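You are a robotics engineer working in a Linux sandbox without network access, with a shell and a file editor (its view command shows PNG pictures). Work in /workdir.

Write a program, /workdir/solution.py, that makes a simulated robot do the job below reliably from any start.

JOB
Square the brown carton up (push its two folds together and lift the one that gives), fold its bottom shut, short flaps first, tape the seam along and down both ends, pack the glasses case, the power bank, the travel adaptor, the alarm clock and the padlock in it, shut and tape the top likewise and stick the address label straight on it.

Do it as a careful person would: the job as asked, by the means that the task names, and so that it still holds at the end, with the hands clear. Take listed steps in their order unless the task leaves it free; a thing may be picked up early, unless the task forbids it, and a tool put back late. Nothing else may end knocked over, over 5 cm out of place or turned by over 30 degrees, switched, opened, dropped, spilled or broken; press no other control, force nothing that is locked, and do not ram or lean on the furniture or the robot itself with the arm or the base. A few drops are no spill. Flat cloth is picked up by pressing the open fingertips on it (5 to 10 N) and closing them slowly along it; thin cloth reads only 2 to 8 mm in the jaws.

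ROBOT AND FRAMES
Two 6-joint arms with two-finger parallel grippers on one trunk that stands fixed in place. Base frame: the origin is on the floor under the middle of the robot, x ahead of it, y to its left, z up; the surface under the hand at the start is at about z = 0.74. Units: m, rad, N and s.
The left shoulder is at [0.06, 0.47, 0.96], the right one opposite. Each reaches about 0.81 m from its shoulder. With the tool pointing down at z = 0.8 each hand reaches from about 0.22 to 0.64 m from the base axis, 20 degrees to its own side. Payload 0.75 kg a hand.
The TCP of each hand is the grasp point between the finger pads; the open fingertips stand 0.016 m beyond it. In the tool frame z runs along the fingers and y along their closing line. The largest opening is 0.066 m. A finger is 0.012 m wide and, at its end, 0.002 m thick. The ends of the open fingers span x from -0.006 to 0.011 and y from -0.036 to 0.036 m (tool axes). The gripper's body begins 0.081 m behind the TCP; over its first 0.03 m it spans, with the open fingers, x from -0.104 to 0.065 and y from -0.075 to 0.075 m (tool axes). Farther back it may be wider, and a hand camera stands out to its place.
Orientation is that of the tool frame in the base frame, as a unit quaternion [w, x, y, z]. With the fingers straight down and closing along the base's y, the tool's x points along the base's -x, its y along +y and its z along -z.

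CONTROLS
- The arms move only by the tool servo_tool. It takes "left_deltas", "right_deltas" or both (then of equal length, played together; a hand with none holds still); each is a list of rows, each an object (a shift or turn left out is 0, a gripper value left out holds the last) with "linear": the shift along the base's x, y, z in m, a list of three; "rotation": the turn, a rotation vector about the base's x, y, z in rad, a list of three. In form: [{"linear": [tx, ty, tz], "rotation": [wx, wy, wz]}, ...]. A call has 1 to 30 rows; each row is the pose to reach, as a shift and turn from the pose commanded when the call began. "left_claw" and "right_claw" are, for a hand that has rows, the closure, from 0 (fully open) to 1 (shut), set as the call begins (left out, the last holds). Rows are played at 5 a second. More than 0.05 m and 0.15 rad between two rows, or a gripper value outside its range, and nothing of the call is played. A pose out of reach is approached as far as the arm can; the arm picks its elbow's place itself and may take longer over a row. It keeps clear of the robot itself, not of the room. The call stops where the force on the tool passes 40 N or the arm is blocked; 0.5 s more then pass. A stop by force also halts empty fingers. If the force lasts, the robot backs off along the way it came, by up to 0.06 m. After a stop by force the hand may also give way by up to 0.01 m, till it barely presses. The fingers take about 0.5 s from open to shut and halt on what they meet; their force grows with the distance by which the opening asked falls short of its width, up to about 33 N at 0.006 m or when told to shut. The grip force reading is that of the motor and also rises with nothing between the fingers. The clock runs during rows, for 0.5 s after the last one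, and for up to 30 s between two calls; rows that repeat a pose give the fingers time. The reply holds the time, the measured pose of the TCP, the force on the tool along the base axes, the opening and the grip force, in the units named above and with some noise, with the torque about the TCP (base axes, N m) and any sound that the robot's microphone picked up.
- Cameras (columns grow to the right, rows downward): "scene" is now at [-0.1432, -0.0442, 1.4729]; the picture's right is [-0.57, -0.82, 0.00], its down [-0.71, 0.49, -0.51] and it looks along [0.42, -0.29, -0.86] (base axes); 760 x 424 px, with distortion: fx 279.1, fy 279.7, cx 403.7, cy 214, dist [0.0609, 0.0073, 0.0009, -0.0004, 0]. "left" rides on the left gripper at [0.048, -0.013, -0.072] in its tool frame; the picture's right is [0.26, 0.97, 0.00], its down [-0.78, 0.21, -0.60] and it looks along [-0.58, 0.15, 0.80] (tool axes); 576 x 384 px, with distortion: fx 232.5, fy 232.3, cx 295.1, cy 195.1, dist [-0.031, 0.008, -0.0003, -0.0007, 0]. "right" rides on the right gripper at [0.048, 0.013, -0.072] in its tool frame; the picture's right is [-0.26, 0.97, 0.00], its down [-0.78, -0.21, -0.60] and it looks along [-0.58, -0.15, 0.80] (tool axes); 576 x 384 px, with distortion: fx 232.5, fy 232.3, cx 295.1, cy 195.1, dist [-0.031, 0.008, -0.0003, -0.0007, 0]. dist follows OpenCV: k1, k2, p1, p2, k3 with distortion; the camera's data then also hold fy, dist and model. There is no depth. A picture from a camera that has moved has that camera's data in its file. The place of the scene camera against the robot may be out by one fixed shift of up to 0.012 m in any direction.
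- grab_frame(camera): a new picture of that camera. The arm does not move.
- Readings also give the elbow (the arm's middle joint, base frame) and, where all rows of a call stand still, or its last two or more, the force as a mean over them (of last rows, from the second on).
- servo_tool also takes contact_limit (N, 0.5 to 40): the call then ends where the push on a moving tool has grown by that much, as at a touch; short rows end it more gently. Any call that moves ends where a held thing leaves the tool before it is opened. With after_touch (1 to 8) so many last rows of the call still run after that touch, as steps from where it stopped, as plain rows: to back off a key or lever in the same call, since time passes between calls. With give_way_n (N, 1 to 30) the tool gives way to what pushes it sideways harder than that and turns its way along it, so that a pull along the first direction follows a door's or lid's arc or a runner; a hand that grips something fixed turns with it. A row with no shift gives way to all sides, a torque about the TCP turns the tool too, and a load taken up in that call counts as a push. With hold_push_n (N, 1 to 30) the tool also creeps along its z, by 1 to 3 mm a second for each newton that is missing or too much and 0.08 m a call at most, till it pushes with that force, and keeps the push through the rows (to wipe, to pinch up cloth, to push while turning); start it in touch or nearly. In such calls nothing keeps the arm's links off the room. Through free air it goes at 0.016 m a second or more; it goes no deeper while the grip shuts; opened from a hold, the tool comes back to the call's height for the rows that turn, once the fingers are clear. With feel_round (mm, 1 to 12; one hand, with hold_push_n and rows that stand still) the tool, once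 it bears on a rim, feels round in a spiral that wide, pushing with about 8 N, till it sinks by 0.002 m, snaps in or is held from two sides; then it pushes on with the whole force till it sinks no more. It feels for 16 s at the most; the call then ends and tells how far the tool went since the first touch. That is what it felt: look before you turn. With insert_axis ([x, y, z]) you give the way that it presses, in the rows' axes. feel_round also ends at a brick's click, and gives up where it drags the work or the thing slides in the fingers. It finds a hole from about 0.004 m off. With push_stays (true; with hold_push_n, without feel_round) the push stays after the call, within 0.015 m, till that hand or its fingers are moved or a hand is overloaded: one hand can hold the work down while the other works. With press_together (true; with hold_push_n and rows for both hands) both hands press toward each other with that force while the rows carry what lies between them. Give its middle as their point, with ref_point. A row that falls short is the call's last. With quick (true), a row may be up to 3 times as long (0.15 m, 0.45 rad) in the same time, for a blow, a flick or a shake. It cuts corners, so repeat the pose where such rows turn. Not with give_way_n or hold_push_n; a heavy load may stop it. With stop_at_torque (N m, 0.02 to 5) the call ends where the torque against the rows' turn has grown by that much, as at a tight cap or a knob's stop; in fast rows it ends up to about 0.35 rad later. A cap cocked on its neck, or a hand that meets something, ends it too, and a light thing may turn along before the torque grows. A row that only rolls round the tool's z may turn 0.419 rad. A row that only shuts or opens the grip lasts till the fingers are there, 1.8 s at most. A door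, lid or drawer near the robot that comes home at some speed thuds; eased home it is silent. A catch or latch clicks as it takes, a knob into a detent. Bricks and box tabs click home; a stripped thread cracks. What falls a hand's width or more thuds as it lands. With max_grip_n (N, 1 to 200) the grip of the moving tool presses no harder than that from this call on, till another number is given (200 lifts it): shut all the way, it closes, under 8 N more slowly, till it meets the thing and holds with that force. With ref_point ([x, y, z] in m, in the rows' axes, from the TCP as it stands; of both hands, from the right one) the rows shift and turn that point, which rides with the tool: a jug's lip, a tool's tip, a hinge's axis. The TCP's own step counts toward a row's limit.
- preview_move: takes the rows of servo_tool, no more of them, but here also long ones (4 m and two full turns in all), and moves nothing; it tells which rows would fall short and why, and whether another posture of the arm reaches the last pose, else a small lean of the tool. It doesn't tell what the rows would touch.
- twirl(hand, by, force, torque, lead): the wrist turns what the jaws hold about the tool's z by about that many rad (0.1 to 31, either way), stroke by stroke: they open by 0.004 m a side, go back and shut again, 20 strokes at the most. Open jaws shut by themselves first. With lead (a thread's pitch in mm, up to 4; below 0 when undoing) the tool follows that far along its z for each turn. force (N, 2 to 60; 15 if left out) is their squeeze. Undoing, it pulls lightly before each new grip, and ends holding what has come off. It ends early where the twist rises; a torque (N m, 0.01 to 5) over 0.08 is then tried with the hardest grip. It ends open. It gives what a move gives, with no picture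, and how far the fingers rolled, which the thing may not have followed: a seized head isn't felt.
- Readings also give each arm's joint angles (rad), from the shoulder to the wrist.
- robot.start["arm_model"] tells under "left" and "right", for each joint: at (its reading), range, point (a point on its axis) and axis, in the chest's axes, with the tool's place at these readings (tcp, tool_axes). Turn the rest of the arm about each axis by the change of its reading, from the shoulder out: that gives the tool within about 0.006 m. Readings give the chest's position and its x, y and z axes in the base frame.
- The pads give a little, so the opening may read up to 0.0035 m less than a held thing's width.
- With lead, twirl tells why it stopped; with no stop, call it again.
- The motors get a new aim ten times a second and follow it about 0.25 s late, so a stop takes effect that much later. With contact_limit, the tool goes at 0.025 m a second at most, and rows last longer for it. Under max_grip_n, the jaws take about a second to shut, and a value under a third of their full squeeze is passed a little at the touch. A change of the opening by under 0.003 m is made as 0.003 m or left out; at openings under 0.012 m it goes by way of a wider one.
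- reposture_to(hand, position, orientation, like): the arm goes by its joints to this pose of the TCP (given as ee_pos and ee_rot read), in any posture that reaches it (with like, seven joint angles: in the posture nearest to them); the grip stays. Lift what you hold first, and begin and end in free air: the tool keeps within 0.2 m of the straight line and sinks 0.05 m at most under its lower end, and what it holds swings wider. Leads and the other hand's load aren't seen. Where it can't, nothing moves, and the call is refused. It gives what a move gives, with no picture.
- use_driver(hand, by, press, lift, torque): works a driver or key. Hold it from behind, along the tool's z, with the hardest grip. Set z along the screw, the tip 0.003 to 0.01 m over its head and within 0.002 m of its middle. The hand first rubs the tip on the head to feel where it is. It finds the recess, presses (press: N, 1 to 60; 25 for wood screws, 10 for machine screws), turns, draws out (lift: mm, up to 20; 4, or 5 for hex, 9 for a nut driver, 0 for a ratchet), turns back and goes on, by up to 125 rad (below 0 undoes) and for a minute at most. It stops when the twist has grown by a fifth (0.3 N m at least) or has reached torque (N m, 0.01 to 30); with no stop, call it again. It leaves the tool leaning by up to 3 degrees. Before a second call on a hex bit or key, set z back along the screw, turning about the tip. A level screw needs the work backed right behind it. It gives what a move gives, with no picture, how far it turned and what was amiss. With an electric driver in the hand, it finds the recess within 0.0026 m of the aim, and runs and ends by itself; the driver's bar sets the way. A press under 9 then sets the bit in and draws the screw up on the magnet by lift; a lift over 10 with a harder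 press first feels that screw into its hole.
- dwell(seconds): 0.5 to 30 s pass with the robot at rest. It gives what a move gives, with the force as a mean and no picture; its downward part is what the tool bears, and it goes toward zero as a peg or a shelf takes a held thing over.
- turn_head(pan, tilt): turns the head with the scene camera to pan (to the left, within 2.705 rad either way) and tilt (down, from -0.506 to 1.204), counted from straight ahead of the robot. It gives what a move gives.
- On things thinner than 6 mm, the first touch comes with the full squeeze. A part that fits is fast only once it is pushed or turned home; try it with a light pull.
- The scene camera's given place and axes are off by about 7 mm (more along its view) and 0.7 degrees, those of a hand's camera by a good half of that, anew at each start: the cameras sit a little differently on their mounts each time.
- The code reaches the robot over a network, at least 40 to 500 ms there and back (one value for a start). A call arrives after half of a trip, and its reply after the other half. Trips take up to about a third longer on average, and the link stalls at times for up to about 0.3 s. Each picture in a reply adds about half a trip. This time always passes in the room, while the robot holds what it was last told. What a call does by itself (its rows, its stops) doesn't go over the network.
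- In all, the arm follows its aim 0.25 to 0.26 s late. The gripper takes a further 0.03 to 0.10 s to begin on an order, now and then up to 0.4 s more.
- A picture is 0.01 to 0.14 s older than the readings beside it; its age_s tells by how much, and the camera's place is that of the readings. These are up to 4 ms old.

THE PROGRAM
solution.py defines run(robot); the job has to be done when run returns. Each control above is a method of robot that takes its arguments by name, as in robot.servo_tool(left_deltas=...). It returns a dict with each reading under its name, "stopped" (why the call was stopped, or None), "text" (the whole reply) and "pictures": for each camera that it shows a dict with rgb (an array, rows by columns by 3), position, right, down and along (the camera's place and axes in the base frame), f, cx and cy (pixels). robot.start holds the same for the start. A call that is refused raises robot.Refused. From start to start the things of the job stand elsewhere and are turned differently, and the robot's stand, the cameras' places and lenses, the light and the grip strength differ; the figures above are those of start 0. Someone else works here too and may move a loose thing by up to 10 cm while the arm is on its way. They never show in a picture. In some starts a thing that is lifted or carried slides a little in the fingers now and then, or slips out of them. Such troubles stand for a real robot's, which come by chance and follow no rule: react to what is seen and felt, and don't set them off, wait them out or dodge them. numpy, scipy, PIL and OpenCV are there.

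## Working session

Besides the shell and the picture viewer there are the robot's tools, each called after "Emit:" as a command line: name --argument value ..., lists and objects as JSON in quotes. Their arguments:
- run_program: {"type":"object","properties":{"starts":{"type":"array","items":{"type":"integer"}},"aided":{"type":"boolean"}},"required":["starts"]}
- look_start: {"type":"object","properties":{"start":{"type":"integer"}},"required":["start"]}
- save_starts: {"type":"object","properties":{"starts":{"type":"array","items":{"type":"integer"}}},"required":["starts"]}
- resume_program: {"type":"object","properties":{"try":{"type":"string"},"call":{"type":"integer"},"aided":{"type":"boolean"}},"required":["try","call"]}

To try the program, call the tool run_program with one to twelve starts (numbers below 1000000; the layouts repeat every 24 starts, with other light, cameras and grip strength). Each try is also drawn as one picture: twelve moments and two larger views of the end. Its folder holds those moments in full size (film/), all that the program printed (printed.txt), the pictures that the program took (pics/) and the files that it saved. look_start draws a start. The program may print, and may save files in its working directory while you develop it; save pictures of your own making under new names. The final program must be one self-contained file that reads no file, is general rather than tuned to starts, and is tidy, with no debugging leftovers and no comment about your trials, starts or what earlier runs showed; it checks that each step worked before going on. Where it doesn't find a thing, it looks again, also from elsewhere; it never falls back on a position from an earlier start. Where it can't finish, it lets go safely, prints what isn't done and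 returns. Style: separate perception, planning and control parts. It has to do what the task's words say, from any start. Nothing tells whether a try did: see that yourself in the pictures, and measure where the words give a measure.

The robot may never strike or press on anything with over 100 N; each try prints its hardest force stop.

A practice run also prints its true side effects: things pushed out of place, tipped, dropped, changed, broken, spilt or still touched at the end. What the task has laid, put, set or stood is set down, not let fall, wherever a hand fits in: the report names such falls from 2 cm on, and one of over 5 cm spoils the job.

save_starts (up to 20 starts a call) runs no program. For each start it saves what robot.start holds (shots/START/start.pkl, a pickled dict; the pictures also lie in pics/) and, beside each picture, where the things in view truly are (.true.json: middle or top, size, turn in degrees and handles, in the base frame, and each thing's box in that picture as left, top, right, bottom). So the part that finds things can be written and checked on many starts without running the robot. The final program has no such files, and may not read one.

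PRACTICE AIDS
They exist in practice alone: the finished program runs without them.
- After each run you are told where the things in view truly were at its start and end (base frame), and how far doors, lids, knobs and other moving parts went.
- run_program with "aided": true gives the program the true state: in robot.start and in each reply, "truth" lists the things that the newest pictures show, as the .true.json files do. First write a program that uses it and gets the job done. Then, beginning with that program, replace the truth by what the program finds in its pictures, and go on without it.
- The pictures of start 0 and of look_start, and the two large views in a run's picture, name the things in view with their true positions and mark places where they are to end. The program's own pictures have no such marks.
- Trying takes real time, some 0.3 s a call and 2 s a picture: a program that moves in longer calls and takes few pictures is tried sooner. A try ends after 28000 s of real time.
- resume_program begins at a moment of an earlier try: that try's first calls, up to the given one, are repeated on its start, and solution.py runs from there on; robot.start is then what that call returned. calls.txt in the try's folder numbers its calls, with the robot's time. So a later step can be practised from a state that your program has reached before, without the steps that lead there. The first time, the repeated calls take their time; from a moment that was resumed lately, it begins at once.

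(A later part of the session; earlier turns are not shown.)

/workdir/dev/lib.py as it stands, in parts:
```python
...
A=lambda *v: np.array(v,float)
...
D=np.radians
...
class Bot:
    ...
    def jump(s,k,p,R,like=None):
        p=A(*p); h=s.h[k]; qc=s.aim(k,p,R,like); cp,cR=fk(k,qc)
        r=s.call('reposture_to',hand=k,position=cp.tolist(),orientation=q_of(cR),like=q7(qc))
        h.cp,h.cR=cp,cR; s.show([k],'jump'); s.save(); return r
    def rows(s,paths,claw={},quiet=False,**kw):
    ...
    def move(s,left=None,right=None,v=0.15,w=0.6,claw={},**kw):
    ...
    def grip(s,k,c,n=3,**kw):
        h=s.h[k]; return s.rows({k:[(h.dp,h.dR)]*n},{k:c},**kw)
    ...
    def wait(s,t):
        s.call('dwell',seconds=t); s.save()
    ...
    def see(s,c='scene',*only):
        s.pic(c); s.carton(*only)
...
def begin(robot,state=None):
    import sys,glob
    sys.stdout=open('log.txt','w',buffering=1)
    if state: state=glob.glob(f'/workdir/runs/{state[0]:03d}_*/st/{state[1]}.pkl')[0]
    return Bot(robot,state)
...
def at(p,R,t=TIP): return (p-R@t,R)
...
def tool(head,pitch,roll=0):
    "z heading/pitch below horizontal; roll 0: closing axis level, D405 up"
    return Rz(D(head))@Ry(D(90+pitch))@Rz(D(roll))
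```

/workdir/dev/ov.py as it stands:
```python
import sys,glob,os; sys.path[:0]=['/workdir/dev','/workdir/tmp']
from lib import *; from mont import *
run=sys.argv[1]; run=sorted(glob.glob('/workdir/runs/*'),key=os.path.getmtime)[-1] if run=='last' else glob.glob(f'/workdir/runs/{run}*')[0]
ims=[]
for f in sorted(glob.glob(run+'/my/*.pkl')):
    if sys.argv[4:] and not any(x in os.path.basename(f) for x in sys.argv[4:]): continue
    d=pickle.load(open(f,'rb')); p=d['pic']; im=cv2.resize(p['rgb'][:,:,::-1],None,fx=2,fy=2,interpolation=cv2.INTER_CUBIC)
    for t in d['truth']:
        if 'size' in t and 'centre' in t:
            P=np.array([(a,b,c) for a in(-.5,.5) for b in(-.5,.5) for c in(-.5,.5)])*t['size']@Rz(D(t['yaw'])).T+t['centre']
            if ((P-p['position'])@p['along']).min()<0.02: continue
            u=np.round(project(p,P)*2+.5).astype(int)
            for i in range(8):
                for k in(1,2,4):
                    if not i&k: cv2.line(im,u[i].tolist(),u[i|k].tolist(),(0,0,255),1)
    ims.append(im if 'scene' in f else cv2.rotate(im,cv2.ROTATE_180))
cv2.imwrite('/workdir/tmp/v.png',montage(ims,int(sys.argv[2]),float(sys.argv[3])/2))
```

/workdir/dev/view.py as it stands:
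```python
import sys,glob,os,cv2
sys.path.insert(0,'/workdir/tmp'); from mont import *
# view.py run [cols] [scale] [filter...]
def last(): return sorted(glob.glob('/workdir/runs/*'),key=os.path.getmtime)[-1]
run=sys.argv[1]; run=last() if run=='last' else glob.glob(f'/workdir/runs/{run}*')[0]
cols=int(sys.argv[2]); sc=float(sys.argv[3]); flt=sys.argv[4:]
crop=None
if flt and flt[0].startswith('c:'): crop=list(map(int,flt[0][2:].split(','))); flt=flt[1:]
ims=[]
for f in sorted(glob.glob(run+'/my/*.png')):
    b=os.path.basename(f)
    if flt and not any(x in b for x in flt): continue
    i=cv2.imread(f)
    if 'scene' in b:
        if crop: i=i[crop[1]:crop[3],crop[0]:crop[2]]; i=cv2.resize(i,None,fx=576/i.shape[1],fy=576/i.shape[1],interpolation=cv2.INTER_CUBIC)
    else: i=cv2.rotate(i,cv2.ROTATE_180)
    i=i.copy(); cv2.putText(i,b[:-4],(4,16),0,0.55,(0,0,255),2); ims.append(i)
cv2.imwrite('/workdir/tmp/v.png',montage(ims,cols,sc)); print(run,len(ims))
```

View /workdir/tmp/v.png

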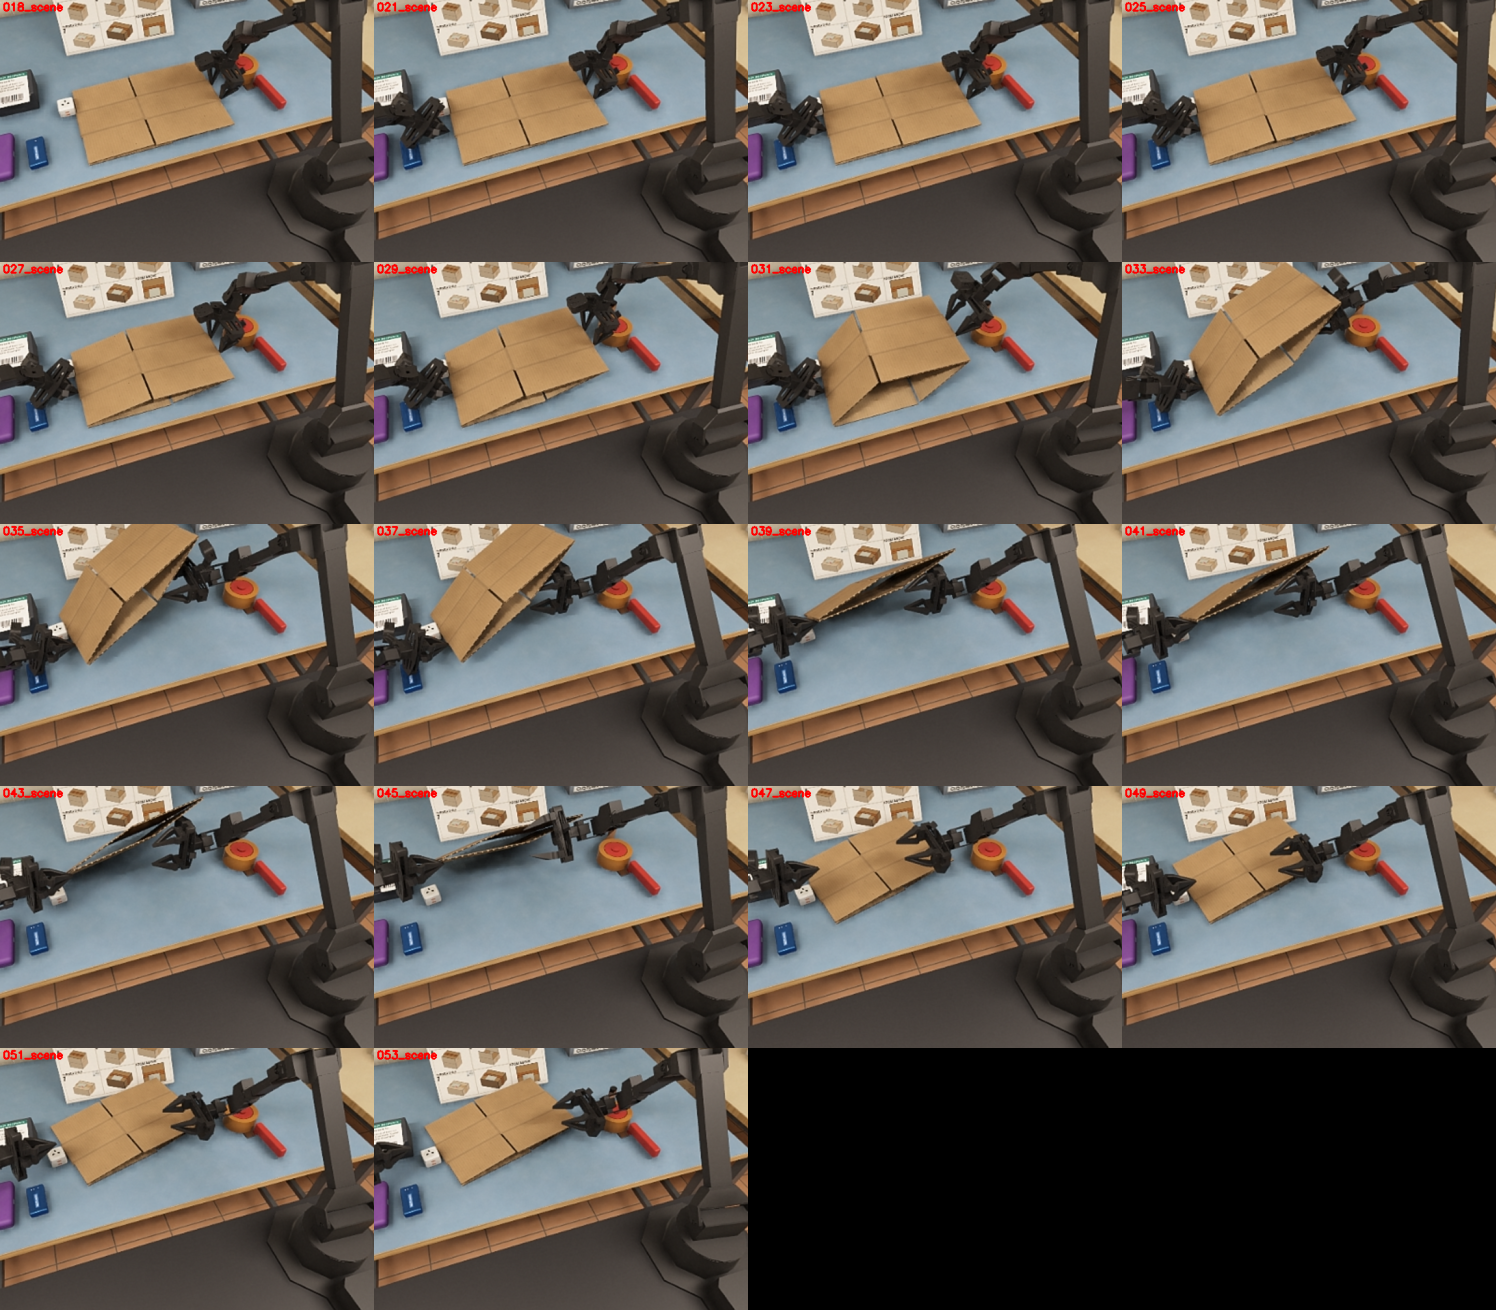

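```bash
cd /workdir
cat > solution.py <<'E'
import sys; sys.path.insert(0,'/workdir/dev')
from lib import *
def run(robot):
    b=begin(robot,(22,12)); HL,HR=b.h['left'],b.h['right']
    b.see('scene','adaptor'); b.see('left','adaptor')
    t=b.truth['travel adaptor']; 
    for p,R,q in ((A(*t['centre'])+Z*0.002,tool(t['yaw']+90,55),A(0.59,0.33,0.762)),(A(0.427,0.128,0.762),tool(3,80),A(0.36,0.26,0.763))):
        b.jump('left',p+Z*0.07,R); b.move(left=(p,R),v=0.06); b.grip('left',1,4)
        if q[0]<0.4: R2=tool(-87,80)
        else: R2=R
        r=b.move(left=[(p+Z*0.07,R),(q+Z*0.07,R2),(q,R2)],v=0.12)
        if r['stopped']: return
        b.grip('left',0,3); b.move(left=(q+Z*0.09,R2))
        break
    c=A(0.497,-0.145,0.7435); U=A(0,1,0); W=A(1,0,0)
    RL=tool(-68,53,-90); RR=tool(90,85); eR=A(-0.006,0,0.016)
    b.grip('left',1)
    pr=c-U*0.318; RV=tool(90,90)
    b.jump('right',*at(pr+A(0,-0.008,0.08),RV,eR)); b.move(right=at(pr-U*0.008+Z*0.002,RV,eR),v=0.06)
    c=c+U*0.025; pl=c+U*0.1245-W*0.02+A(0,0,-0.0015); pr=c-U*0.318
    b.move(right=at(pr-U*0.003,RR,eR),v=0.04); b.see()
    b.jump('left',*at(pl+A(0,0.01,0.08),RL)); 
    b.move(left=at(pl+U*0.008,RL),v=0.06); b.see()
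    HL.F=A(0,-18,-1); HR.F=A(0,18,0); b.rows({'left':[at(pl,RL)]*9,'right':[at(pr,RR,eR)]*9}); b.see()
    def R_(a):
        p=c-U*0.1215+0.1965*(-np.cos(D(a))*U+np.sin(D(a))*Z)-0.0065*Z
        return at(p,tool(90,85+15*np.clip((a-20)/40,0,1)),eR)
    def L_(a):
        f=np.clip((a-45)/45,0,1); return at(pl,tool(-68,53-10*f,-90))
    a0=2
    for a,F,V in ((8,18,0),(14,15,1),(25,10,1.5),(45,6,2),(70,4,3),(85,3,4)):
        HL.F=A(0,-F,-1); HR.F=A(0,F,-V); aa=np.linspace(a0,a,4)[1:]; a0=a
        b.move(left=[L_(x) for x in aa],right=[R_(x) for x in aa],v=0.05); b.see()
        if b.truth['brown carton left wall']['now']<4: return
E
sed -i 's/    b.last={/    b.last={/' dev/dry; python3 - <<'E'
import re
s=open('/workdir/dev/dry').read()
print('ok')
E
dev/dry
```

```text
okdry ok
```

Emit:
resume_program --try "022_start14" --call 12 --aided true

```text
start 14: the program ran to its end; ended at 35 s after 6 calls; force stops 0; side effects: none; picture: runs/023_start14/film.png
truly, at the start (base frame, m): brown carton middle [0.497, -0.145, 0.742], turned -90.0 degrees; glasses case middle [0.437, 0.213, 0.757], turned -2.0 degrees; brown carton inside top [0.455, -0.145, 0.841], turned -90.0 degrees; power bank middle [0.427, 0.128, 0.751], turned 3.0 degrees; travel adaptor middle [0.559, 0.03, 0.759], turned -88.0 degrees; alarm clock middle [0.487, 0.043, 0.752], turned -95.0 degrees; padlock middle [0.41, 0.307, 0.749], turned -45.0 degrees; address label middle [0.63, 0.168, 0.815], turned -90.0 degrees; brown carton left bottom flap middle [0.403, -0.117, 0.749], turned to 0.0 degrees (shut 90.0, open 0.0); brown carton front bottom flap middle [0.399, -0.145, 0.742], turned to 0.0 degrees (shut 90.0, open 0.0); label feeder middle [0.648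, 0.168, 0.777], turned -90.0 degrees; brown carton left wall middle [0.497, -0.117, 0.749], turned to 2.0 degrees (shut 90.0, open 0.0); brown carton back bottom flap middle [0.399, -0.34, 0.752], turned to 0.0 degrees (shut 90.0, open 0.0); brown carton right bottom flap middle [0.403, -0.368, 0.745], turned to -0.0 degrees (shut 90.0, open 0.0)
truly, at the end (base frame, m): glasses case middle [0.437, 0.213, 0.757], turned -2.0 degrees; brown carton inside top [0.455, -0.145, 0.841], turned -90.0 degrees; power bank middle [0.427, 0.128, 0.751], turned 3.0 degrees; travel adaptor middle [0.558, 0.024, 0.759], turned -91.0 degrees; alarm clock middle [0.5, 0.343, 0.752], turned -95.0 degrees; padlock middle [0.41, 0.307, 0.749], turned -45.0 degrees; address label middle [0.63, 0.168, 0.815], turned -90.0 degrees; label feeder middle [0.648, 0.168, 0.777], turned -90.0 degrees; brown carton left top flap middle [0.591, -0.117, 0.749], turned to 0.0 degrees (shut 90.0, open 0.0); brown carton left wall middle [0.497, -0.117, 0.749], turned to 2.0 degrees (shut 90.0, open 0.0); brown carton front top flap middle [0.595, -0.145, 0.742], turned to 0.0 degrees (shut 90.0, open 0.0); brown carton left bottom flap middle [0.403, -0.117, 0.749], turned to 0.0 degrees (shut 90.0, open 0.0); brown carton front bottom flap middle [0.399, -0.145, 0.742], turned to 0.0 degrees (shut 90.0, open 0.0); brown carton back top flap middle [0.595, -0.34, 0.752], turned to 0.0 degrees (shut 90.0, open 0.0); brown carton back wall middle [0.497, -0.34, 0.752], turned to 178.0 degrees (shut 90.0, open 0.0); brown carton back bottom flap middle [0.399, -0.34, 0.752], turned to 0.0 degrees (shut 90.0, open 0.0)
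truly, parts that move: brown carton left bottom flap turns from 90 (shut) to 0 (open) degrees: 0 at the start, 0 to 0 on the way, 0 at the end; brown carton front bottom flap turns from 90 (shut) to 0 (open) degrees: 0 at the start, 0 to 0 on the way, 0 at the end; brown carton left wall turns from 90 (shut) to 0 (open) degrees: 2 at the start, 2 to 2 on the way, 2 at the end; brown carton back bottom flap turns from 90 (shut) to 0 (open) degrees: 0 at the start, 0 to 0 on the way, 0 at the end; brown carton right bottom flap turns from 90 (shut) to 0 (open) degrees: -0 at the start, -0 to -0 on the way, -0 at the end; brown carton left top flap turns from 90 (shut) to 0 (open) degrees: 0 at the start, 0 to 0 on the way, 0 at the end; brown carton front top flap turns from 90 (shut) to 0 (open) degrees: 0 at the start, 0 to 0 on the way, 0 at the end; brown carton back wall turns from 90 (shut) to 0 (open) degrees: 178 at the start, 178 to 178 on the way, 178 at the end
```

```bash
cd /workdir; dev/log 100 ' T |STOP|>>'; dev/log 18
```

```text
/workdir/runs/023_start14/
 T back=178 left=2 | carton [0.497, -0.145, 0.742] yaw -90.0 tilt 0; adaptor [0.561, 0.027, 0.759] yaw -89.0 tilt 0
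 T back=178 frontT=0 left=2 | adaptor [0.561, 0.027, 0.759] yaw -89.0 tilt 0
[18 t=34.4] l p=[0.564 0.06 0.831] err=[-26.3 -269.6 69.] rerr=[0.4 0.2 0.3] f=[2. -0.5 -0.6] op=0.0 g=17.1 STOP stopped in row 5 (left hand): the held thing left the tool; the commanded pose is now the measured one
 >> stopped in row 5 (left hand): the held thing left the tool; the commanded pose is now the measured one
/workdir/runs/023_start14/
 T back=178 left=2 | carton [0.497, -0.145, 0.742] yaw -90.0 tilt 0; adaptor [0.561, 0.027, 0.759] yaw -89.0 tilt 0
 T back=178 frontT=0 left=2 | adaptor [0.561, 0.027, 0.759] yaw -89.0 tilt 0
[15 t=27.7] jump l p=[0.56 0.024 0.835] err=[-0.7 -2.8 3.6] rerr=[-0.3 -0.4 -0.4] f=[-14. 18.7 2.2] op=0.0657 g=0.0
[16 t=30.1] l p=[0.561 0.025 0.763] err=[0.1 -1.8 2.4] rerr=[-0.2 -0.4 -0.1] f=[-9.6 12. 4.3] op=0.0657 g=0.1
[17 t=32.1] l p=[0.562 0.025 0.764] err=[1. -2.5 3.] rerr=[-0.1 -0.4 -0.4] f=[-5. 4.9 4.5] op=0.0474 g=21.0
[18 t=34.4] l p=[0.564 0.06 0.831] err=[-26.3 -269.6 69.] rerr=[0.4 0.2 0.3] f=[2. -0.5 -0.6] op=0.0 g=17.1 STOP stopped in row 5 (left hand): the held thing left the tool; the commanded pose is now the measured one
 >> stopped in row 5 (left hand): the held thing left the tool; the commanded pose is now the measured one
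```

```bash
cd /workdir; ls runs/023_start14/film runs/023_start14/my; python3 dev/ov.py last 2 1.3 left
```

```text
runs/023_start14/film:
00_0s.png
01_6s.png
02_6s.png
03_12s.png
04_18s.png
05_18s.png
06_24s.png
07_24s.png
08_26s.png
09_32s.png
10_32s.png
11_35s.png

runs/023_start14/my:
013_scene.pkl
013_scene.png
014_left.pkl
014_left.png
```

View /workdir/tmp/v.png

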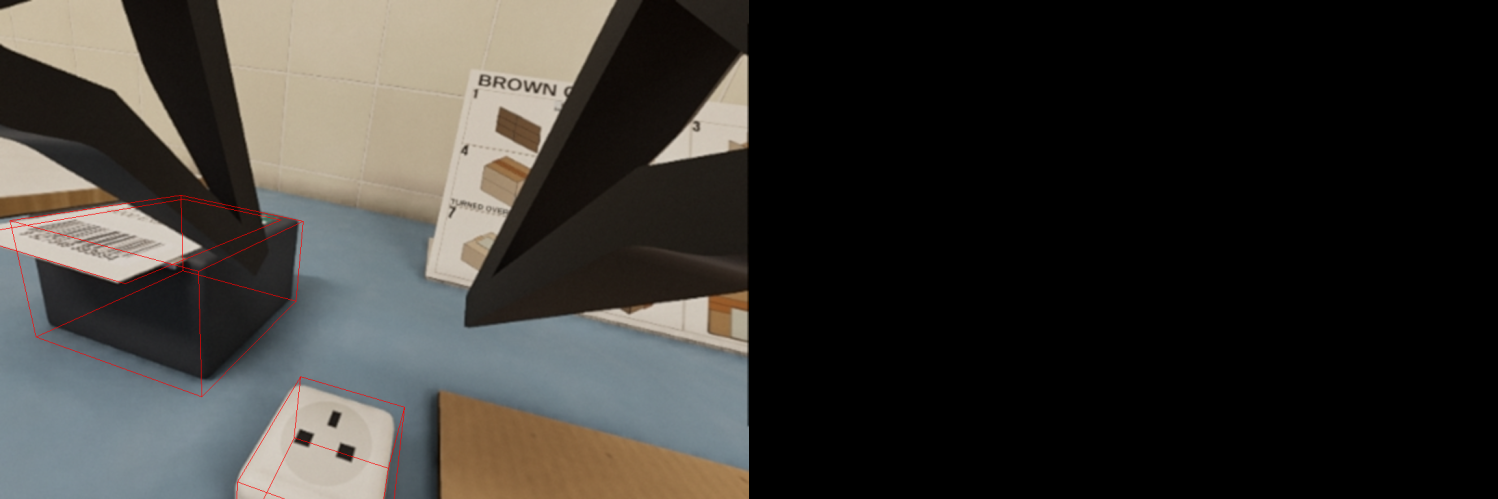

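View /workdir/runs/023_start14/film.png

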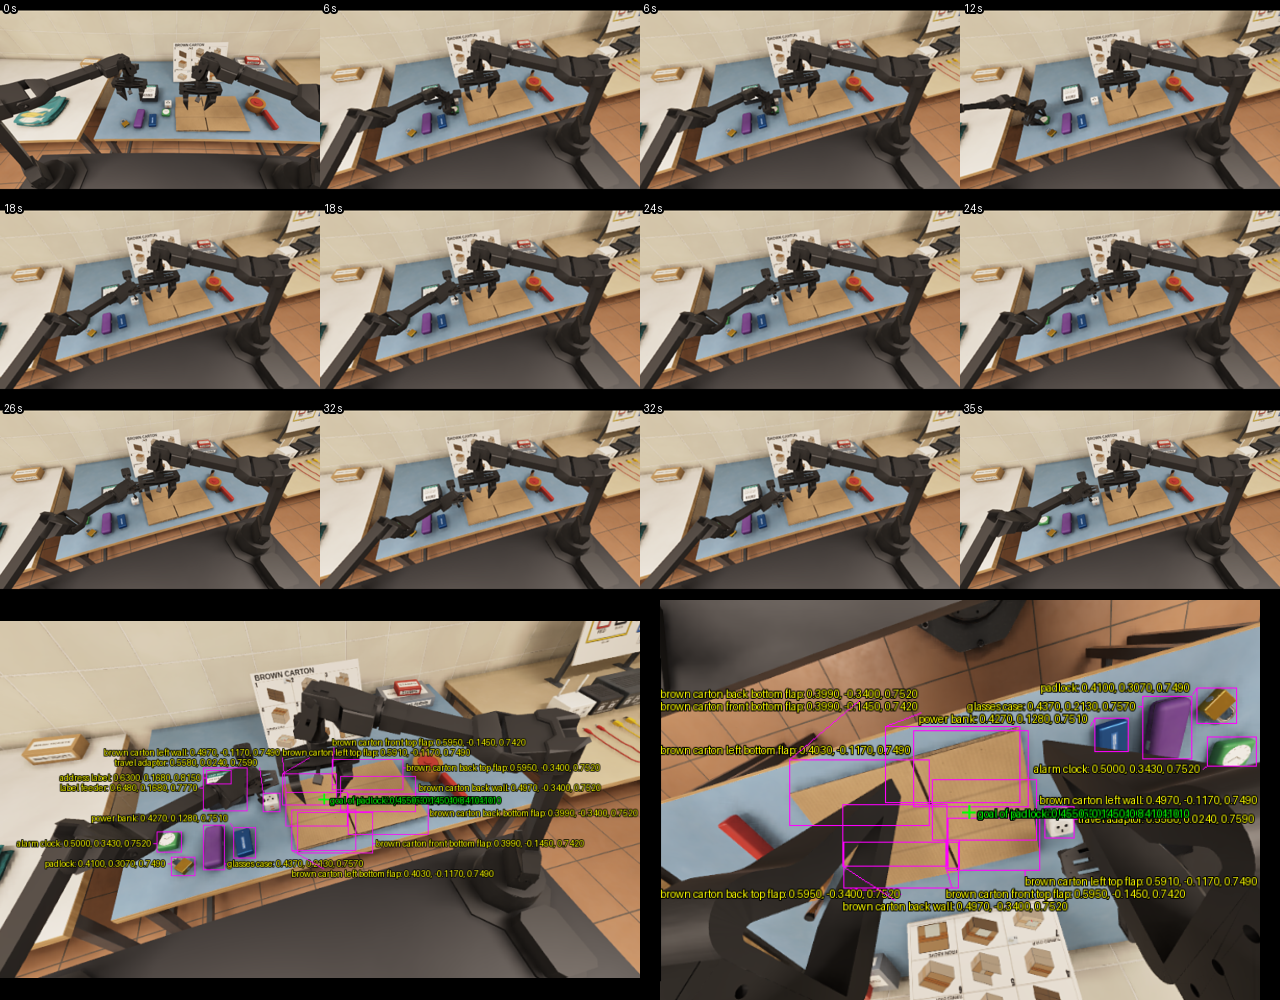

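```bash
cd /workdir; cp solution.py dev/exp_sq.py; cat > solution.py <<'E'
import sys; sys.path.insert(0,'/workdir/dev')
from lib import *
def run(robot):
    b=begin(robot,(23,17)); HL,HR=b.h['left'],b.h['right']
    for i in range(7):
        r=b.move(left=(HL.dp+Z*0.012,None),v=0.05); b.see('left','adaptor')
        if r['stopped']: break
    b.wait(3); b.see('left','adaptor')
E
```

```text
(no output)
```

Emit:
resume_program --try "023_start14" --call 17 --aided true

```text
start 14: the program ran to its end; ended at 48 s after 16 calls; force stops 0; side effects: lost adaptor is still touched; picture: runs/024_start14/film.png
truly, at the start (base frame, m): brown carton middle [0.497, -0.145, 0.742], turned -90.0 degrees; glasses case middle [0.437, 0.213, 0.757], turned -2.0 degrees; brown carton inside top [0.455, -0.145, 0.841], turned -90.0 degrees; power bank middle [0.427, 0.128, 0.751], turned 3.0 degrees; travel adaptor middle [0.559, 0.03, 0.759], turned -88.0 degrees; alarm clock middle [0.487, 0.043, 0.752], turned -95.0 degrees; padlock middle [0.41, 0.307, 0.749], turned -45.0 degrees; address label middle [0.63, 0.168, 0.815], turned -90.0 degrees; brown carton left bottom flap middle [0.403, -0.117, 0.749], turned to 0.0 degrees (shut 90.0, open 0.0); brown carton front bottom flap middle [0.399, -0.145, 0.742], turned to 0.0 degrees (shut 90.0, open 0.0); label feeder middle [0.648, 0.168, 0.777], turned -90.0 degrees; brown carton left wall middle [0.497, -0.117, 0.749], turned to 2.0 degrees (shut 90.0, open 0.0); brown carton back bottom flap middle [0.399, -0.34, 0.752], turned to 0.0 degrees (shut 90.0, open 0.0); brown carton right bottom flap middle [0.403, -0.368, 0.745], turned to -0.0 degrees (shut 90.0, open 0.0)
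truly, at the end (base frame, m): glasses case middle [0.437, 0.213, 0.757], turned -2.0 degrees; brown carton inside top [0.455, -0.145, 0.841], turned -90.0 degrees; power bank middle [0.427, 0.128, 0.751], turned 3.0 degrees; travel adaptor middle [0.559, 0.024, 0.84], turned -90.0 degrees; alarm clock middle [0.5, 0.343, 0.752], turned -95.0 degrees; padlock middle [0.41, 0.307, 0.749], turned -45.0 degrees; address label middle [0.63, 0.168, 0.815], turned -90.0 degrees; brown carton left top flap middle [0.591, -0.117, 0.749], turned to 0.0 degrees (shut 90.0, open 0.0); brown carton left wall middle [0.497, -0.117, 0.749], turned to 2.0 degrees (shut 90.0, open 0.0); label feeder middle [0.648, 0.168, 0.777], turned -90.0 degrees; brown carton front top flap middle [0.595, -0.145, 0.742], turned to 0.0 degrees (shut 90.0, open 0.0); brown carton left bottom flap middle [0.403, -0.117, 0.749], turned to 0.0 degrees (shut 90.0, open 0.0); brown carton front bottom flap middle [0.399, -0.145, 0.742], turned to 0.0 degrees (shut 90.0, open 0.0); brown carton back top flap middle [0.595, -0.34, 0.752], turned to 0.0 degrees (shut 90.0, open 0.0); brown carton back wall middle [0.497, -0.34, 0.752], turned to 178.0 degrees (shut 90.0, open 0.0); brown carton back bottom flap middle [0.399, -0.34, 0.752], turned to 0.0 degrees (shut 90.0, open 0.0)
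truly, parts that move: brown carton left bottom flap turns from 90 (shut) to 0 (open) degrees: 0 at the start, 0 to 0 on the way, 0 at the end; brown carton front bottom flap turns from 90 (shut) to 0 (open) degrees: 0 at the start, 0 to 0 on the way, 0 at the end; brown carton left wall turns from 90 (shut) to 0 (open) degrees: 2 at the start, 2 to 2 on the way, 2 at the end; brown carton back bottom flap turns from 90 (shut) to 0 (open) degrees: 0 at the start, 0 to 0 on the way, 0 at the end; brown carton right bottom flap turns from 90 (shut) to 0 (open) degrees: -0 at the start, -0 to -0 on the way, -0 at the end; brown carton left top flap turns from 90 (shut) to 0 (open) degrees: 0 at the start, 0 to 0 on the way, 0 at the end; brown carton front top flap turns from 90 (shut) to 0 (open) degrees: 0 at the start, 0 to 0 on the way, 0 at the end; brown carton back top flap turns from 90 (shut) to 0 (open) degrees: 0 at the start, 0 to 0 on the way, 0 at the end
```

```bash
cd /workdir; dev/log 30; python3 dev/view.py last 4 0.5
```

```text
/workdir/runs/024_start14/
[18 t=33.3] l p=[0.559 0.027 0.769] err=[-1.8 -0.4 -3.6] rerr=[0.4 0.3 -0.5] f=[17.3 -20.4 -10.1] op=0.0474 g=21.9
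 T back=178 left=2 | carton [0.497, -0.145, 0.742] yaw -90.0 tilt 0; adaptor [0.558, 0.024, 0.764] yaw -91.0 tilt 1
[20 t=35.0] l p=[0.558 0.028 0.777] err=[-3.1 1.1 -7.8] rerr=[0.9 0.8 -0.4] f=[3.7 -3.1 -8.7] op=0.0474 g=21.4
 T back=178 left=2 | carton [0.497, -0.145, 0.742] yaw -90.0 tilt 0; adaptor [0.557, 0.026, 0.772] yaw -91.0 tilt 2
[22 t=36.7] l p=[0.558 0.028 0.788] err=[-3.3 1. -9.5] rerr=[0.9 0.9 -0.4] f=[1.3 -1.4 -8.8] op=0.0474 g=20.8
 T back=178 left=2 | carton [0.497, -0.145, 0.742] yaw -90.0 tilt 0; adaptor [0.557, 0.026, 0.783] yaw -91.0 tilt 2
[24 t=38.5] l p=[0.56 0.026 0.806] err=[-1.3 -0.6 -2.8] rerr=[0.1 0.2 -0.] f=[15.5 -17.8 -6.] op=0.0474 g=21.1
 T back=178 left=2 | carton [0.497, -0.145, 0.742] yaw -90.0 tilt 0; adaptor [0.559, 0.024, 0.801] yaw -90.0 tilt 1
[26 t=40.2] l p=[0.56 0.027 0.818] err=[-1.2 -0.5 -3.5] rerr=[0.1 0.1 0.] f=[4.8 -4.6 -8.9] op=0.0474 g=21.0
 T back=178 frontT=0 left=2 | adaptor [0.559, 0.024, 0.813] yaw -90.0 tilt 1
[28 t=41.9] l p=[0.559 0.027 0.827] err=[-2.1 -0. -5.6] rerr=[0.3 0.4 -0.] f=[1.4 -2.7 -9.3] op=0.0474 g=21.3
 T back=178 frontT=0 left=2 | adaptor [0.559, 0.024, 0.825] yaw -90.0 tilt 1
[30 t=43.6] l p=[0.56 0.026 0.842] err=[-1.3 -0.9 -3.] rerr=[0. 0.2 -0.] f=[7.6 -10.2 -7.8] op=0.0474 g=20.9
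 T back=178 frontT=0 left=2 | adaptor [0.559, 0.024, 0.837] yaw -90.0 tilt 1
 T back=178 frontT=0 left=2 | adaptor [0.559, 0.024, 0.84] yaw -90.0 tilt 1
/workdir/runs/024_start14 8
```

```bash
cd /workdir; python3 - <<'E'
s=open('dev/exp_sq.py').read()
i=s.index("    b=begin"); j=s.index("    c=A(0.497")
s=s[:i]+"""    b=begin(robot,(24,33)); HL,HR=b.h['left'],b.h['right']
    q=A(0.59,0.33,0.764)
    r=b.move(left=[(A(0.5,0.1,0.87),None),(A(0.5,0.3,0.87),None),(q+Z*0.07,None),(q,None)],v=0.12)
    if r['stopped']: return
    b.grip('left',0,3); b.move(left=(q+Z*0.09,None))
"""+s[j:]
open('solution.py','w').write(s)
E
dev/dry
```

```text
dry ok
```

Emit:
resume_program --try "024_start14" --call 33 --aided true

```text
start 14: the program ran to its end; ended at 88 s after 25 calls; force stops 0; side effects: post carton right is still touched; post carton left is still touched; lost bank is still touched; picture: runs/025_start14/film.png
truly, at the start (base frame, m): brown carton middle [0.497, -0.145, 0.742], turned -90.0 degrees; glasses case middle [0.437, 0.213, 0.757], turned -2.0 degrees; brown carton inside top [0.455, -0.145, 0.841], turned -90.0 degrees; power bank middle [0.427, 0.128, 0.751], turned 3.0 degrees; travel adaptor middle [0.559, 0.03, 0.759], turned -88.0 degrees; alarm clock middle [0.487, 0.043, 0.752], turned -95.0 degrees; padlock middle [0.41, 0.307, 0.749], turned -45.0 degrees; address label middle [0.63, 0.168, 0.815], turned -90.0 degrees; brown carton left bottom flap middle [0.403, -0.117, 0.749], turned to 0.0 degrees (shut 90.0, open 0.0); brown carton front bottom flap middle [0.399, -0.145, 0.742], turned to 0.0 degrees (shut 90.0, open 0.0); label feeder middle [0.648, 0.168, 0.777], turned -90.0 degrees; brown carton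 left wall middle [0.497, -0.117, 0.749], turned to 2.0 degrees (shut 90.0, open 0.0); brown carton back bottom flap middle [0.399, -0.34, 0.752], turned to 0.0 degrees (shut 90.0, open 0.0); brown carton right bottom flap middle [0.403, -0.368, 0.745], turned to -0.0 degrees (shut 90.0, open 0.0)
truly, at the end (base frame, m): brown carton middle [0.498, -0.13, 0.75], turned -91.0 degrees; glasses case middle [0.437, 0.213, 0.757], turned -2.0 degrees; power bank middle [0.43, 0.125, 0.751], turned 3.0 degrees; travel adaptor middle [0.592, 0.328, 0.759], turned -90.0 degrees; alarm clock middle [0.5, 0.343, 0.752], turned -95.0 degrees; padlock middle [0.41, 0.307, 0.749], turned -45.0 degrees; address label middle [0.63, 0.168, 0.815], turned -90.0 degrees; brown carton left wall middle [0.499, -0.006, 0.858], turned to 92.4 degrees (shut 90.0, open 0.0); brown carton right wall middle [0.497, -0.259, 0.841], turned to 92.4 degrees (shut 90.0, open 0.0); brown carton left bottom flap middle [0.406, -0.005, 0.858], turned to 0.0 degrees (shut 90.0, open 0.0); brown carton back wall middle [0.498, -0.135, 0.949], turned to 87.6 degrees (shut 90.0, open 0.0); brown carton right bottom flap middle [0.404, -0.258, 0.841], turned to -0.0 degrees (shut 90.0, open 0.0); brown carton right top flap middle [0.591, -0.26, 0.841], turned to 0.2 degrees (shut 90.0, open 0.0); brown carton left top flap middle [0.593, -0.007, 0.858], turned to 0.0 degrees (shut 90.0, open 0.0); brown carton front bottom flap middle [0.401, -0.129, 0.75], turned to 0.2 degrees (shut 90.0, open 0.0); brown carton back bottom flap middle [0.401, -0.134, 0.949], turned to 0.0 degrees (shut 90.0, open 0.0)
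truly, parts that move: brown carton left bottom flap turns from 90 (shut) to 0 (open) degrees: 0 at the start, 0 to 0 on the way, 0 at the end; brown carton front bottom flap turns from 90 (shut) to 0 (open) degrees: 0 at the start, 0 to 0.2 on the way, 0.2 at the end; brown carton left wall turns from 90 (shut) to 0 (open) degrees: 2 at the start, 2 to 92.4 on the way, 92.4 at the end; brown carton back bottom flap turns from 90 (shut) to 0 (open) degrees: 0 at the start, 0 to 0 on the way, 0 at the end; brown carton right bottom flap turns from 90 (shut) to 0 (open) degrees: -0 at the start, -0 to -0 on the way, -0 at the end; brown carton left top flap turns from 90 (shut) to 0 (open) degrees: 0 at the start, 0 to 0 on the way, 0 at the end; brown carton front top flap turns from 90 (shut) to 0 (open) degrees: 0 at the start, 0 to 0 on the way, 0 at the end; brown carton back top flap turns from 90 (shut) to 0 (open) degrees: 0 at the start, 0 to 0 on the way, 0 at the end
```

```bash
cd /workdir; dev/log 100 ' T |STOP|>>'; dev/log 9
```

```text
/workdir/runs/025_start14/
 T back=178 frontT=0 left=2 | 
 T back=178 left=2 | 
 T back=178 left=2 | 
 T back=172.1 left=7.9 | 
 T back=166.3 left=13.7 | carton [0.497, -0.125, 0.742] yaw -90.0 tilt 0
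 T back=154.7 left=25.3 | carton [0.497, -0.125, 0.742] yaw -90.0 tilt 0
 T back=134.1 left=45.9 | carton [0.497, -0.125, 0.742] yaw -90.0 tilt 0
 T back=106 left=74 right=74 | carton [0.498, -0.127, 0.746] yaw -90.0 tilt 2
 T back=87.6 left=92.4 right=92.4 | carton [0.498, -0.13, 0.75] yaw -90.0 tilt 4
/workdir/runs/025_start14/
[53 t=81.7] l p=[0.476 0.015 0.753] err=[-0.3 0.2 -1.6] rerr=[0.3 -0. -0.4] f=[-7.9 12. 4.9] op=0.0 g=15.0
[53 t=81.7] r p=[0.499 -0.387 0.894] err=[2. -1.9 1.9] rerr=[0.1 -0.3 0.1] f=[1.9 -5.1 -3.2] op=0.066 g=0.0
 T back=134.1 left=45.9 | carton [0.497, -0.125, 0.742] yaw -90.0 tilt 0
[55 t=84.8] l p=[0.478 0.015 0.759] err=[1.2 -0.8 4.8] rerr=[-0.1 -0.3 -0.2] f=[7.9 -3. -2.6] op=0.0 g=15.4
[55 t=84.8] r p=[0.498 -0.311 0.94] err=[1.4 0.4 1.7] rerr=[-0. -0.4 0.1] f=[-8.9 -7.8 2.2] op=0.066 g=0.0
 T back=106 left=74 right=74 | carton [0.498, -0.127, 0.746] yaw -90.0 tilt 2
[57 t=87.3] l p=[0.48 0.013 0.766] err=[3.4 -3.9 13.3] rerr=[-0.9 -1.3 -0.5] f=[4.8 -1.3 4.1] op=0.0 g=15.1
[57 t=87.3] r p=[0.497 -0.26 0.95] err=[0.4 1.3 0.5] rerr=[0.4 -0.3 -0.1] f=[-9.7 -8.9 -0.2] op=0.066 g=0.1
 T back=87.6 left=92.4 right=92.4 | carton [0.498, -0.13, 0.75] yaw -90.0 tilt 4
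```

```bash
cd /workdir; cat > solution.py <<'E'
import sys; sys.path.insert(0,'/workdir/dev')
from lib import *
def run(robot):
    b=begin(robot,(25,54)); HL,HR=b.h['left'],b.h['right']
    c=A(0.497,-0.125,0.7435); U=A(0,1,0); W=A(1,0,0); eR=A(-0.006,0,0.016)
    pl=c+U*0.1295-W*0.02+A(0,0,-0.0015)
    def R_(a):
        p=c-U*0.1215+0.1965*(-np.cos(D(a))*U+np.sin(D(a))*Z)-0.0065*Z
        return at(p,tool(90,85+35*np.clip((a-20)/50,0,1)),eR)
    a0=45
    for a,F,V in ((60,6,4),(75,6,7)):
        HL.F=A(0,-F/2,-1); HR.F=A(0,F,-V); aa=np.linspace(a0,a,4)[1:]; a0=a
        b.move(left=at(pl,tool(-68,50,-90)),right=[R_(x) for x in aa],v=0.05); b.see()
    HL.F=A(0,0,0); b.move(left=(HL.dp+A(0,0.02,0.02),None),v=0.05); b.see()
    b.move(left=(HL.dp+A(-0.05,0.15,0.15),None),v=0.15); b.see()
    for a,F,V in ((90,3,7),(105,1,6),(120,0,5),(140,0,4)):
        HR.F=A(0,F,-V); aa=np.linspace(a0,a,4)[1:]; a0=a
        b.move(right=[R_(x) for x in aa],v=0.05); b.see()
E
dev/dry
```

```text
Traceback (most recent call last):
  File "/workdir/dev/dry", line 28, in <module>
    runpy.run_path('/workdir/solution.py')['run'](R()); sys.stderr.write('dry ok\n')
    ~~~~~~~~~~~~~~~~~~~~~~~~~~~~~~~~~~~~~~~~~~~~~^^^^^
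  File "/workdir/solution.py", line 18, in run
    b.move(right=[R_(x) for x in aa],v=0.05); b.see()
    ~~~~~~^^^^^^^^^^^^^^^^^^^^^^^^^^^^^^^^^^
  File "/workdir/dev/lib.py", line 151, in move
    return s.rows(paths,claw,**kw)
           ~~~~~~^^^^^^^^^^^^^^^^^
  File "/workdir/dev/lib.py", line 120, in rows
    h=s.h[k]; v=[fk(k,s.aim(k,A(*p),R)) for p,R in (v+[v[-1]]*(n-len(v)))[i:i+30]]
                      ~~~~~^^^^^^^^^^^
  File "/workdir/dev/dry", line 23, in aim
    q0=s.h[k].dq; r=oa(s,k,p,R_,q)
                    ~~^^^^^^^^^^^^
  File "/workdir/dev/lib.py", line 101, in aim
    h=s.h[k]; q=near(k,p,R,h.dq) if q is None else q
                ~~~~^^^^^^^^^^^^
  File "/workdir/dev/lib.py", line 61, in near
    if not s: raise ValueError(f'no ik {h} {p} {R[:,2]}')
              ^^^^^^^^^^^^^^^^^^^^^^^^^^^^^^^^^^^^^^^^^^^
ValueError: no ik right [ 0.497  -0.1765  0.9385] [-0.    -0.5   -0.866]
```

Emit:
resume_program --try "025_start14" --call 54 --aided true

```text
start 14: the program crashed; ended at 97 s after 12 calls; force stops 0; side effects: none; picture: runs/026_start14/film.png
truly, at the start (base frame, m): brown carton middle [0.497, -0.145, 0.742], turned -90.0 degrees; glasses case middle [0.437, 0.213, 0.757], turned -2.0 degrees; brown carton inside top [0.455, -0.145, 0.841], turned -90.0 degrees; power bank middle [0.427, 0.128, 0.751], turned 3.0 degrees; travel adaptor middle [0.559, 0.03, 0.759], turned -88.0 degrees; alarm clock middle [0.487, 0.043, 0.752], turned -95.0 degrees; padlock middle [0.41, 0.307, 0.749], turned -45.0 degrees; address label middle [0.63, 0.168, 0.815], turned -90.0 degrees; brown carton left bottom flap middle [0.403, -0.117, 0.749], turned to 0.0 degrees (shut 90.0, open 0.0); brown carton front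 bottom flap middle [0.399, -0.145, 0.742], turned to 0.0 degrees (shut 90.0, open 0.0); label feeder middle [0.648, 0.168, 0.777], turned -90.0 degrees; brown carton left wall middle [0.497, -0.117, 0.749], turned to 2.0 degrees (shut 90.0, open 0.0); brown carton back bottom flap middle [0.399, -0.34, 0.752], turned to 0.0 degrees (shut 90.0, open 0.0); brown carton right bottom flap middle [0.403, -0.368, 0.745], turned to -0.0 degrees (shut 90.0, open 0.0)
truly, at the end (base frame, m): glasses case middle [0.437, 0.213, 0.757], turned -2.0 degrees; brown carton inside top [0.446, -0.063, 0.841], turned -89.0 degrees; power bank middle [0.427, 0.128, 0.751], turned 3.0 degrees; travel adaptor middle [0.592, 0.328, 0.759], turned -90.0 degrees; alarm clock middle [0.5, 0.343, 0.752], turned -95.0 degrees; padlock middle [0.41, 0.307, 0.749], turned -45.0 degrees; address label middle [0.63, 0.168, 0.815], turned -90.0 degrees; brown carton back wall middle [0.493, -0.257, 0.752], turned to 178.0 degrees (shut 90.0, open 0.0); brown carton back top flap middle [0.59, -0.254, 0.752], turned to 0.0 degrees (shut 90.0, open 0.0); brown carton back bottom flap middle [0.395, -0.259, 0.752], turned to 0.0 degrees (shut 90.0, open 0.0); brown carton left wall middle [0.488, -0.034, 0.749], turned to 2.0 degrees (shut 90.0, open 0.0); brown carton front top flap middle [0.586, -0.06, 0.742], turned to 0.2 degrees (shut 90.0, open 0.0); brown carton front bottom flap middle [0.391, -0.064, 0.742], turned to 0.3 degrees (shut 90.0, open 0.0); brown carton left top flap middle [0.581, -0.032, 0.749], turned to 0.0 degrees (shut 90.0, open 0.0); brown carton left bottom flap middle [0.394, -0.036, 0.749], turned to 0.0 degrees (shut 90.0, open 0.0); label feeder middle [0.648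, 0.168, 0.777], turned -90.0 degrees
truly, parts that move: brown carton left bottom flap turns from 90 (shut) to 0 (open) degrees: 0 at the start, 0 to 0 on the way, 0 at the end; brown carton front bottom flap turns from 90 (shut) to 0 (open) degrees: 0 at the start, 0 to 0.3 on the way, 0.3 at the end; brown carton left wall turns from 90 (shut) to 0 (open) degrees: 2 at the start, 2 to 77 on the way, 2 at the end; brown carton back bottom flap turns from 90 (shut) to 0 (open) degrees: 0 at the start, 0 to 0 on the way, 0 at the end; brown carton right bottom flap turns from 90 (shut) to 0 (open) degrees: -0 at the start, -0 to -0 on the way, -0 at the end; brown carton left top flap turns from 90 (shut) to 0 (open) degrees: 0 at the start, 0 to 0 on the way, 0 at the end; brown carton front top flap turns from 90 (shut) to 0 (open) degrees: 0 at the start, 0 to 0.2 on the way, 0.2 at the end; brown carton back top flap turns from 90 (shut) to 0 (open) degrees: 0 at the start, 0 to 0 on the way, 0 at the end
Traceback (most recent call last):
  File "solution.py", line 18, in run
    b.move(right=[R_(x) for x in aa],v=0.05); b.see()
    ~~~~~~^^^^^^^^^^^^^^^^^^^^^^^^^^^^^^^^^^
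  File "/workdir/dev/lib.py", line 151, in move
    return s.rows(paths,claw,**kw)
           ~~~~~~^^^^^^^^^^^^^^^^^
  File "/workdir/dev/lib.py", line 120, in rows
    h=s.h[k]; v=[fk(k,s.aim(k,A(*p),R)) for p,R in (v+[v[-1]]*(n-len(v)))[i:i+30]]
                      ~~~~~^^^^^^^^^^^
  File "/workdir/dev/lib.py", line 101, in aim
    h=s.h[k]; q=near(k,p,R,h.dq) if q is None else q
                ~~~~^^^^^^^^^^^^
  File "/workdir/dev/lib.py", line 61, in near
    if not s: raise ValueError(f'no ik {h} {p} {R[:,2]}')
              ^^^^^^^^^^^^^^^^^^^^^^^^^^^^^^^^^^^^^^^^^^^
ValueError: no ik right [ 0.497  -0.1765  0.9385] [-0.    -0.5   -0.866]
```

```bash
cd /workdir; dev/log 40; python3 dev/view.py last 4 0.6 c:250,100,650,380
```

```text
/workdir/runs/026_start14/
[55 t=84.2] l p=[0.476 0.015 0.753] err=[-0.1 -0.3 -1.3] rerr=[0.5 -0.1 -0.6] f=[10. -6.3 -8.7] op=0.0 g=16.0
[55 t=84.2] r p=[0.499 -0.343 0.926] err=[1.8 0.8 1.6] rerr=[0.4 -0.2 0.4] f=[-9.4 -10.1 3.3] op=0.066 g=0.1
 T back=118.8 left=61.2 right=61.2 | carton [0.497, -0.126, 0.742] yaw -90.0 tilt 0
[57 t=86.7] l p=[0.476 0.016 0.753] err=[-0.2 0.5 -1.5] rerr=[0.5 -0.1 -0.5] f=[9.3 -6.1 -7.7] op=0.0 g=15.0
[57 t=86.7] r p=[0.498 -0.292 0.945] err=[0.7 2.2 1.3] rerr=[0.5 -0.6 0.6] f=[-7.5 -9.8 5.3] op=0.066 g=0.1
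 T back=103 left=77 right=77 | carton [0.497, -0.126, 0.743] yaw -90.0 tilt 0
[59 t=88.7] l p=[0.478 0.037 0.774] err=[1.2 1.9 -0.6] rerr=[0. 0.1 0.2] f=[9.7 -8.9 -9.] op=0.0 g=15.3
 T back=108.6 left=71.4 right=71.4 | carton [0.49, -0.101, 0.742] yaw -89.0 tilt 0
[61 t=91.5] l p=[0.428 0.186 0.922] err=[1.1 0.6 -1.8] rerr=[-0.2 -0.1 -0.1] f=[8.9 -5.8 -3.1] op=0.0 g=14.7
 T back=178 frontT=0.2 left=2 | 
[63 t=94.1] r p=[0.492 -0.236 0.944] err=[-4.8 8.1 -5.9] rerr=[0.7 0.4 1.4] f=[-12.1 -12.2 -1.8] op=0.066 g=0.0
 T back=178 frontT=0.2 left=2 | 
[65 t=96.6] r p=[0.495 -0.189 0.939] err=[-2. 3.4 -4.5] rerr=[0.1 0.6 0.8] f=[-14.3 -13.2 -3.7] op=0.066 g=0.1
 T back=178 frontT=0.2 left=2 | 
                      ~~~~~^^^^^^^^^^^
  File "/workdir/dev/lib.py", line 101, in aim
    h=s.h[k]; q=near(k,p,R,h.dq) if q is None else q
                ~~~~^^^^^^^^^^^^
  File "/workdir/dev/lib.py", line 61, in near
    if not s: raise ValueError(f'no ik {h} {p} {R[:,2]}')
              ^^^^^^^^^^^^^^^^^^^^^^^^^^^^^^^^^^^^^^^^^^^
ValueError: no ik right [ 0.497  -0.1765  0.9385] [-0.    -0.5   -0.866]
/workdir/runs/026_start14 6
```

```bash
cd /workdir
cat > solution.py <<'E'
import sys; sys.path.insert(0,'/workdir/dev')
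from lib import *
def run(robot):
    b=begin(robot,(26,58)); HL,HR=b.h['left'],b.h['right']
    c=A(0.497,-0.126,0.7435); U=A(0,1,0); W=A(1,0,0); eR=A(-0.0015,0,0.016)
    def wall(sg,a,s,out=0,w=0): a=D(a); return c+U*sg*0.1215+s*(-np.cos(a)*U+np.sin(a)*Z)+sg*(0.0035+out)*(np.sin(a)*U+np.cos(a)*Z)+w*W
    def R_(a,s,pitch,out=0,dy=0): return at(wall(-1,a,s,out)+U*dy,tool(90,pitch),eR)
    HR.F=A(0,3,-3); HL.F=A(0,-3,-1)
    b.move(left=(HL.dp,None),right=R_(86,0.188,95,0.002),v=0.05); b.see()
    b.move(right=R_(88,0.17,78,0.0),v=0.03); b.see()
    HR.F=A(0,3,-5)
    b.move(right=[R_(95,0.17,60,0,-0.01),R_(105,0.17,60,0,-0.03)],v=0.04); b.see()
    HL.F=A(0,0,0); HR.F=A(0,0,-6); b.move(left=(HL.dp+A(0,0.03,0.01),None),right=(HR.dp,None),v=0.03); b.see()
    b.move(left=(HL.dp+A(-0.05,0.2,0.15),None),v=0.15); b.see()
    a0=105
    for a in (120,140,163):
        aa=np.linspace(a0,a,4)[1:]; a0=a; HR.F=A(0,0,-4)
        b.move(right=[R_(x,0.17,60,0,-0.03) for x in aa],v=0.05); b.see()
    b.wait(2); HR.F=A(0,0,-1)
    for a in (140,120,100,80):
        aa=np.linspace(a0,a,4)[1:]; a0=a
        b.move(right=[R_(x,0.17,60,0,-0.03) for x in aa],v=0.05); b.see()
    HR.F=A(0,0,0); b.move(right=(HR.dp+A(0,-0.15,0.03),None),v=0.05); b.see(); b.wait(10); b.see()
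E
dev/dry
```

```text
dry ok
```

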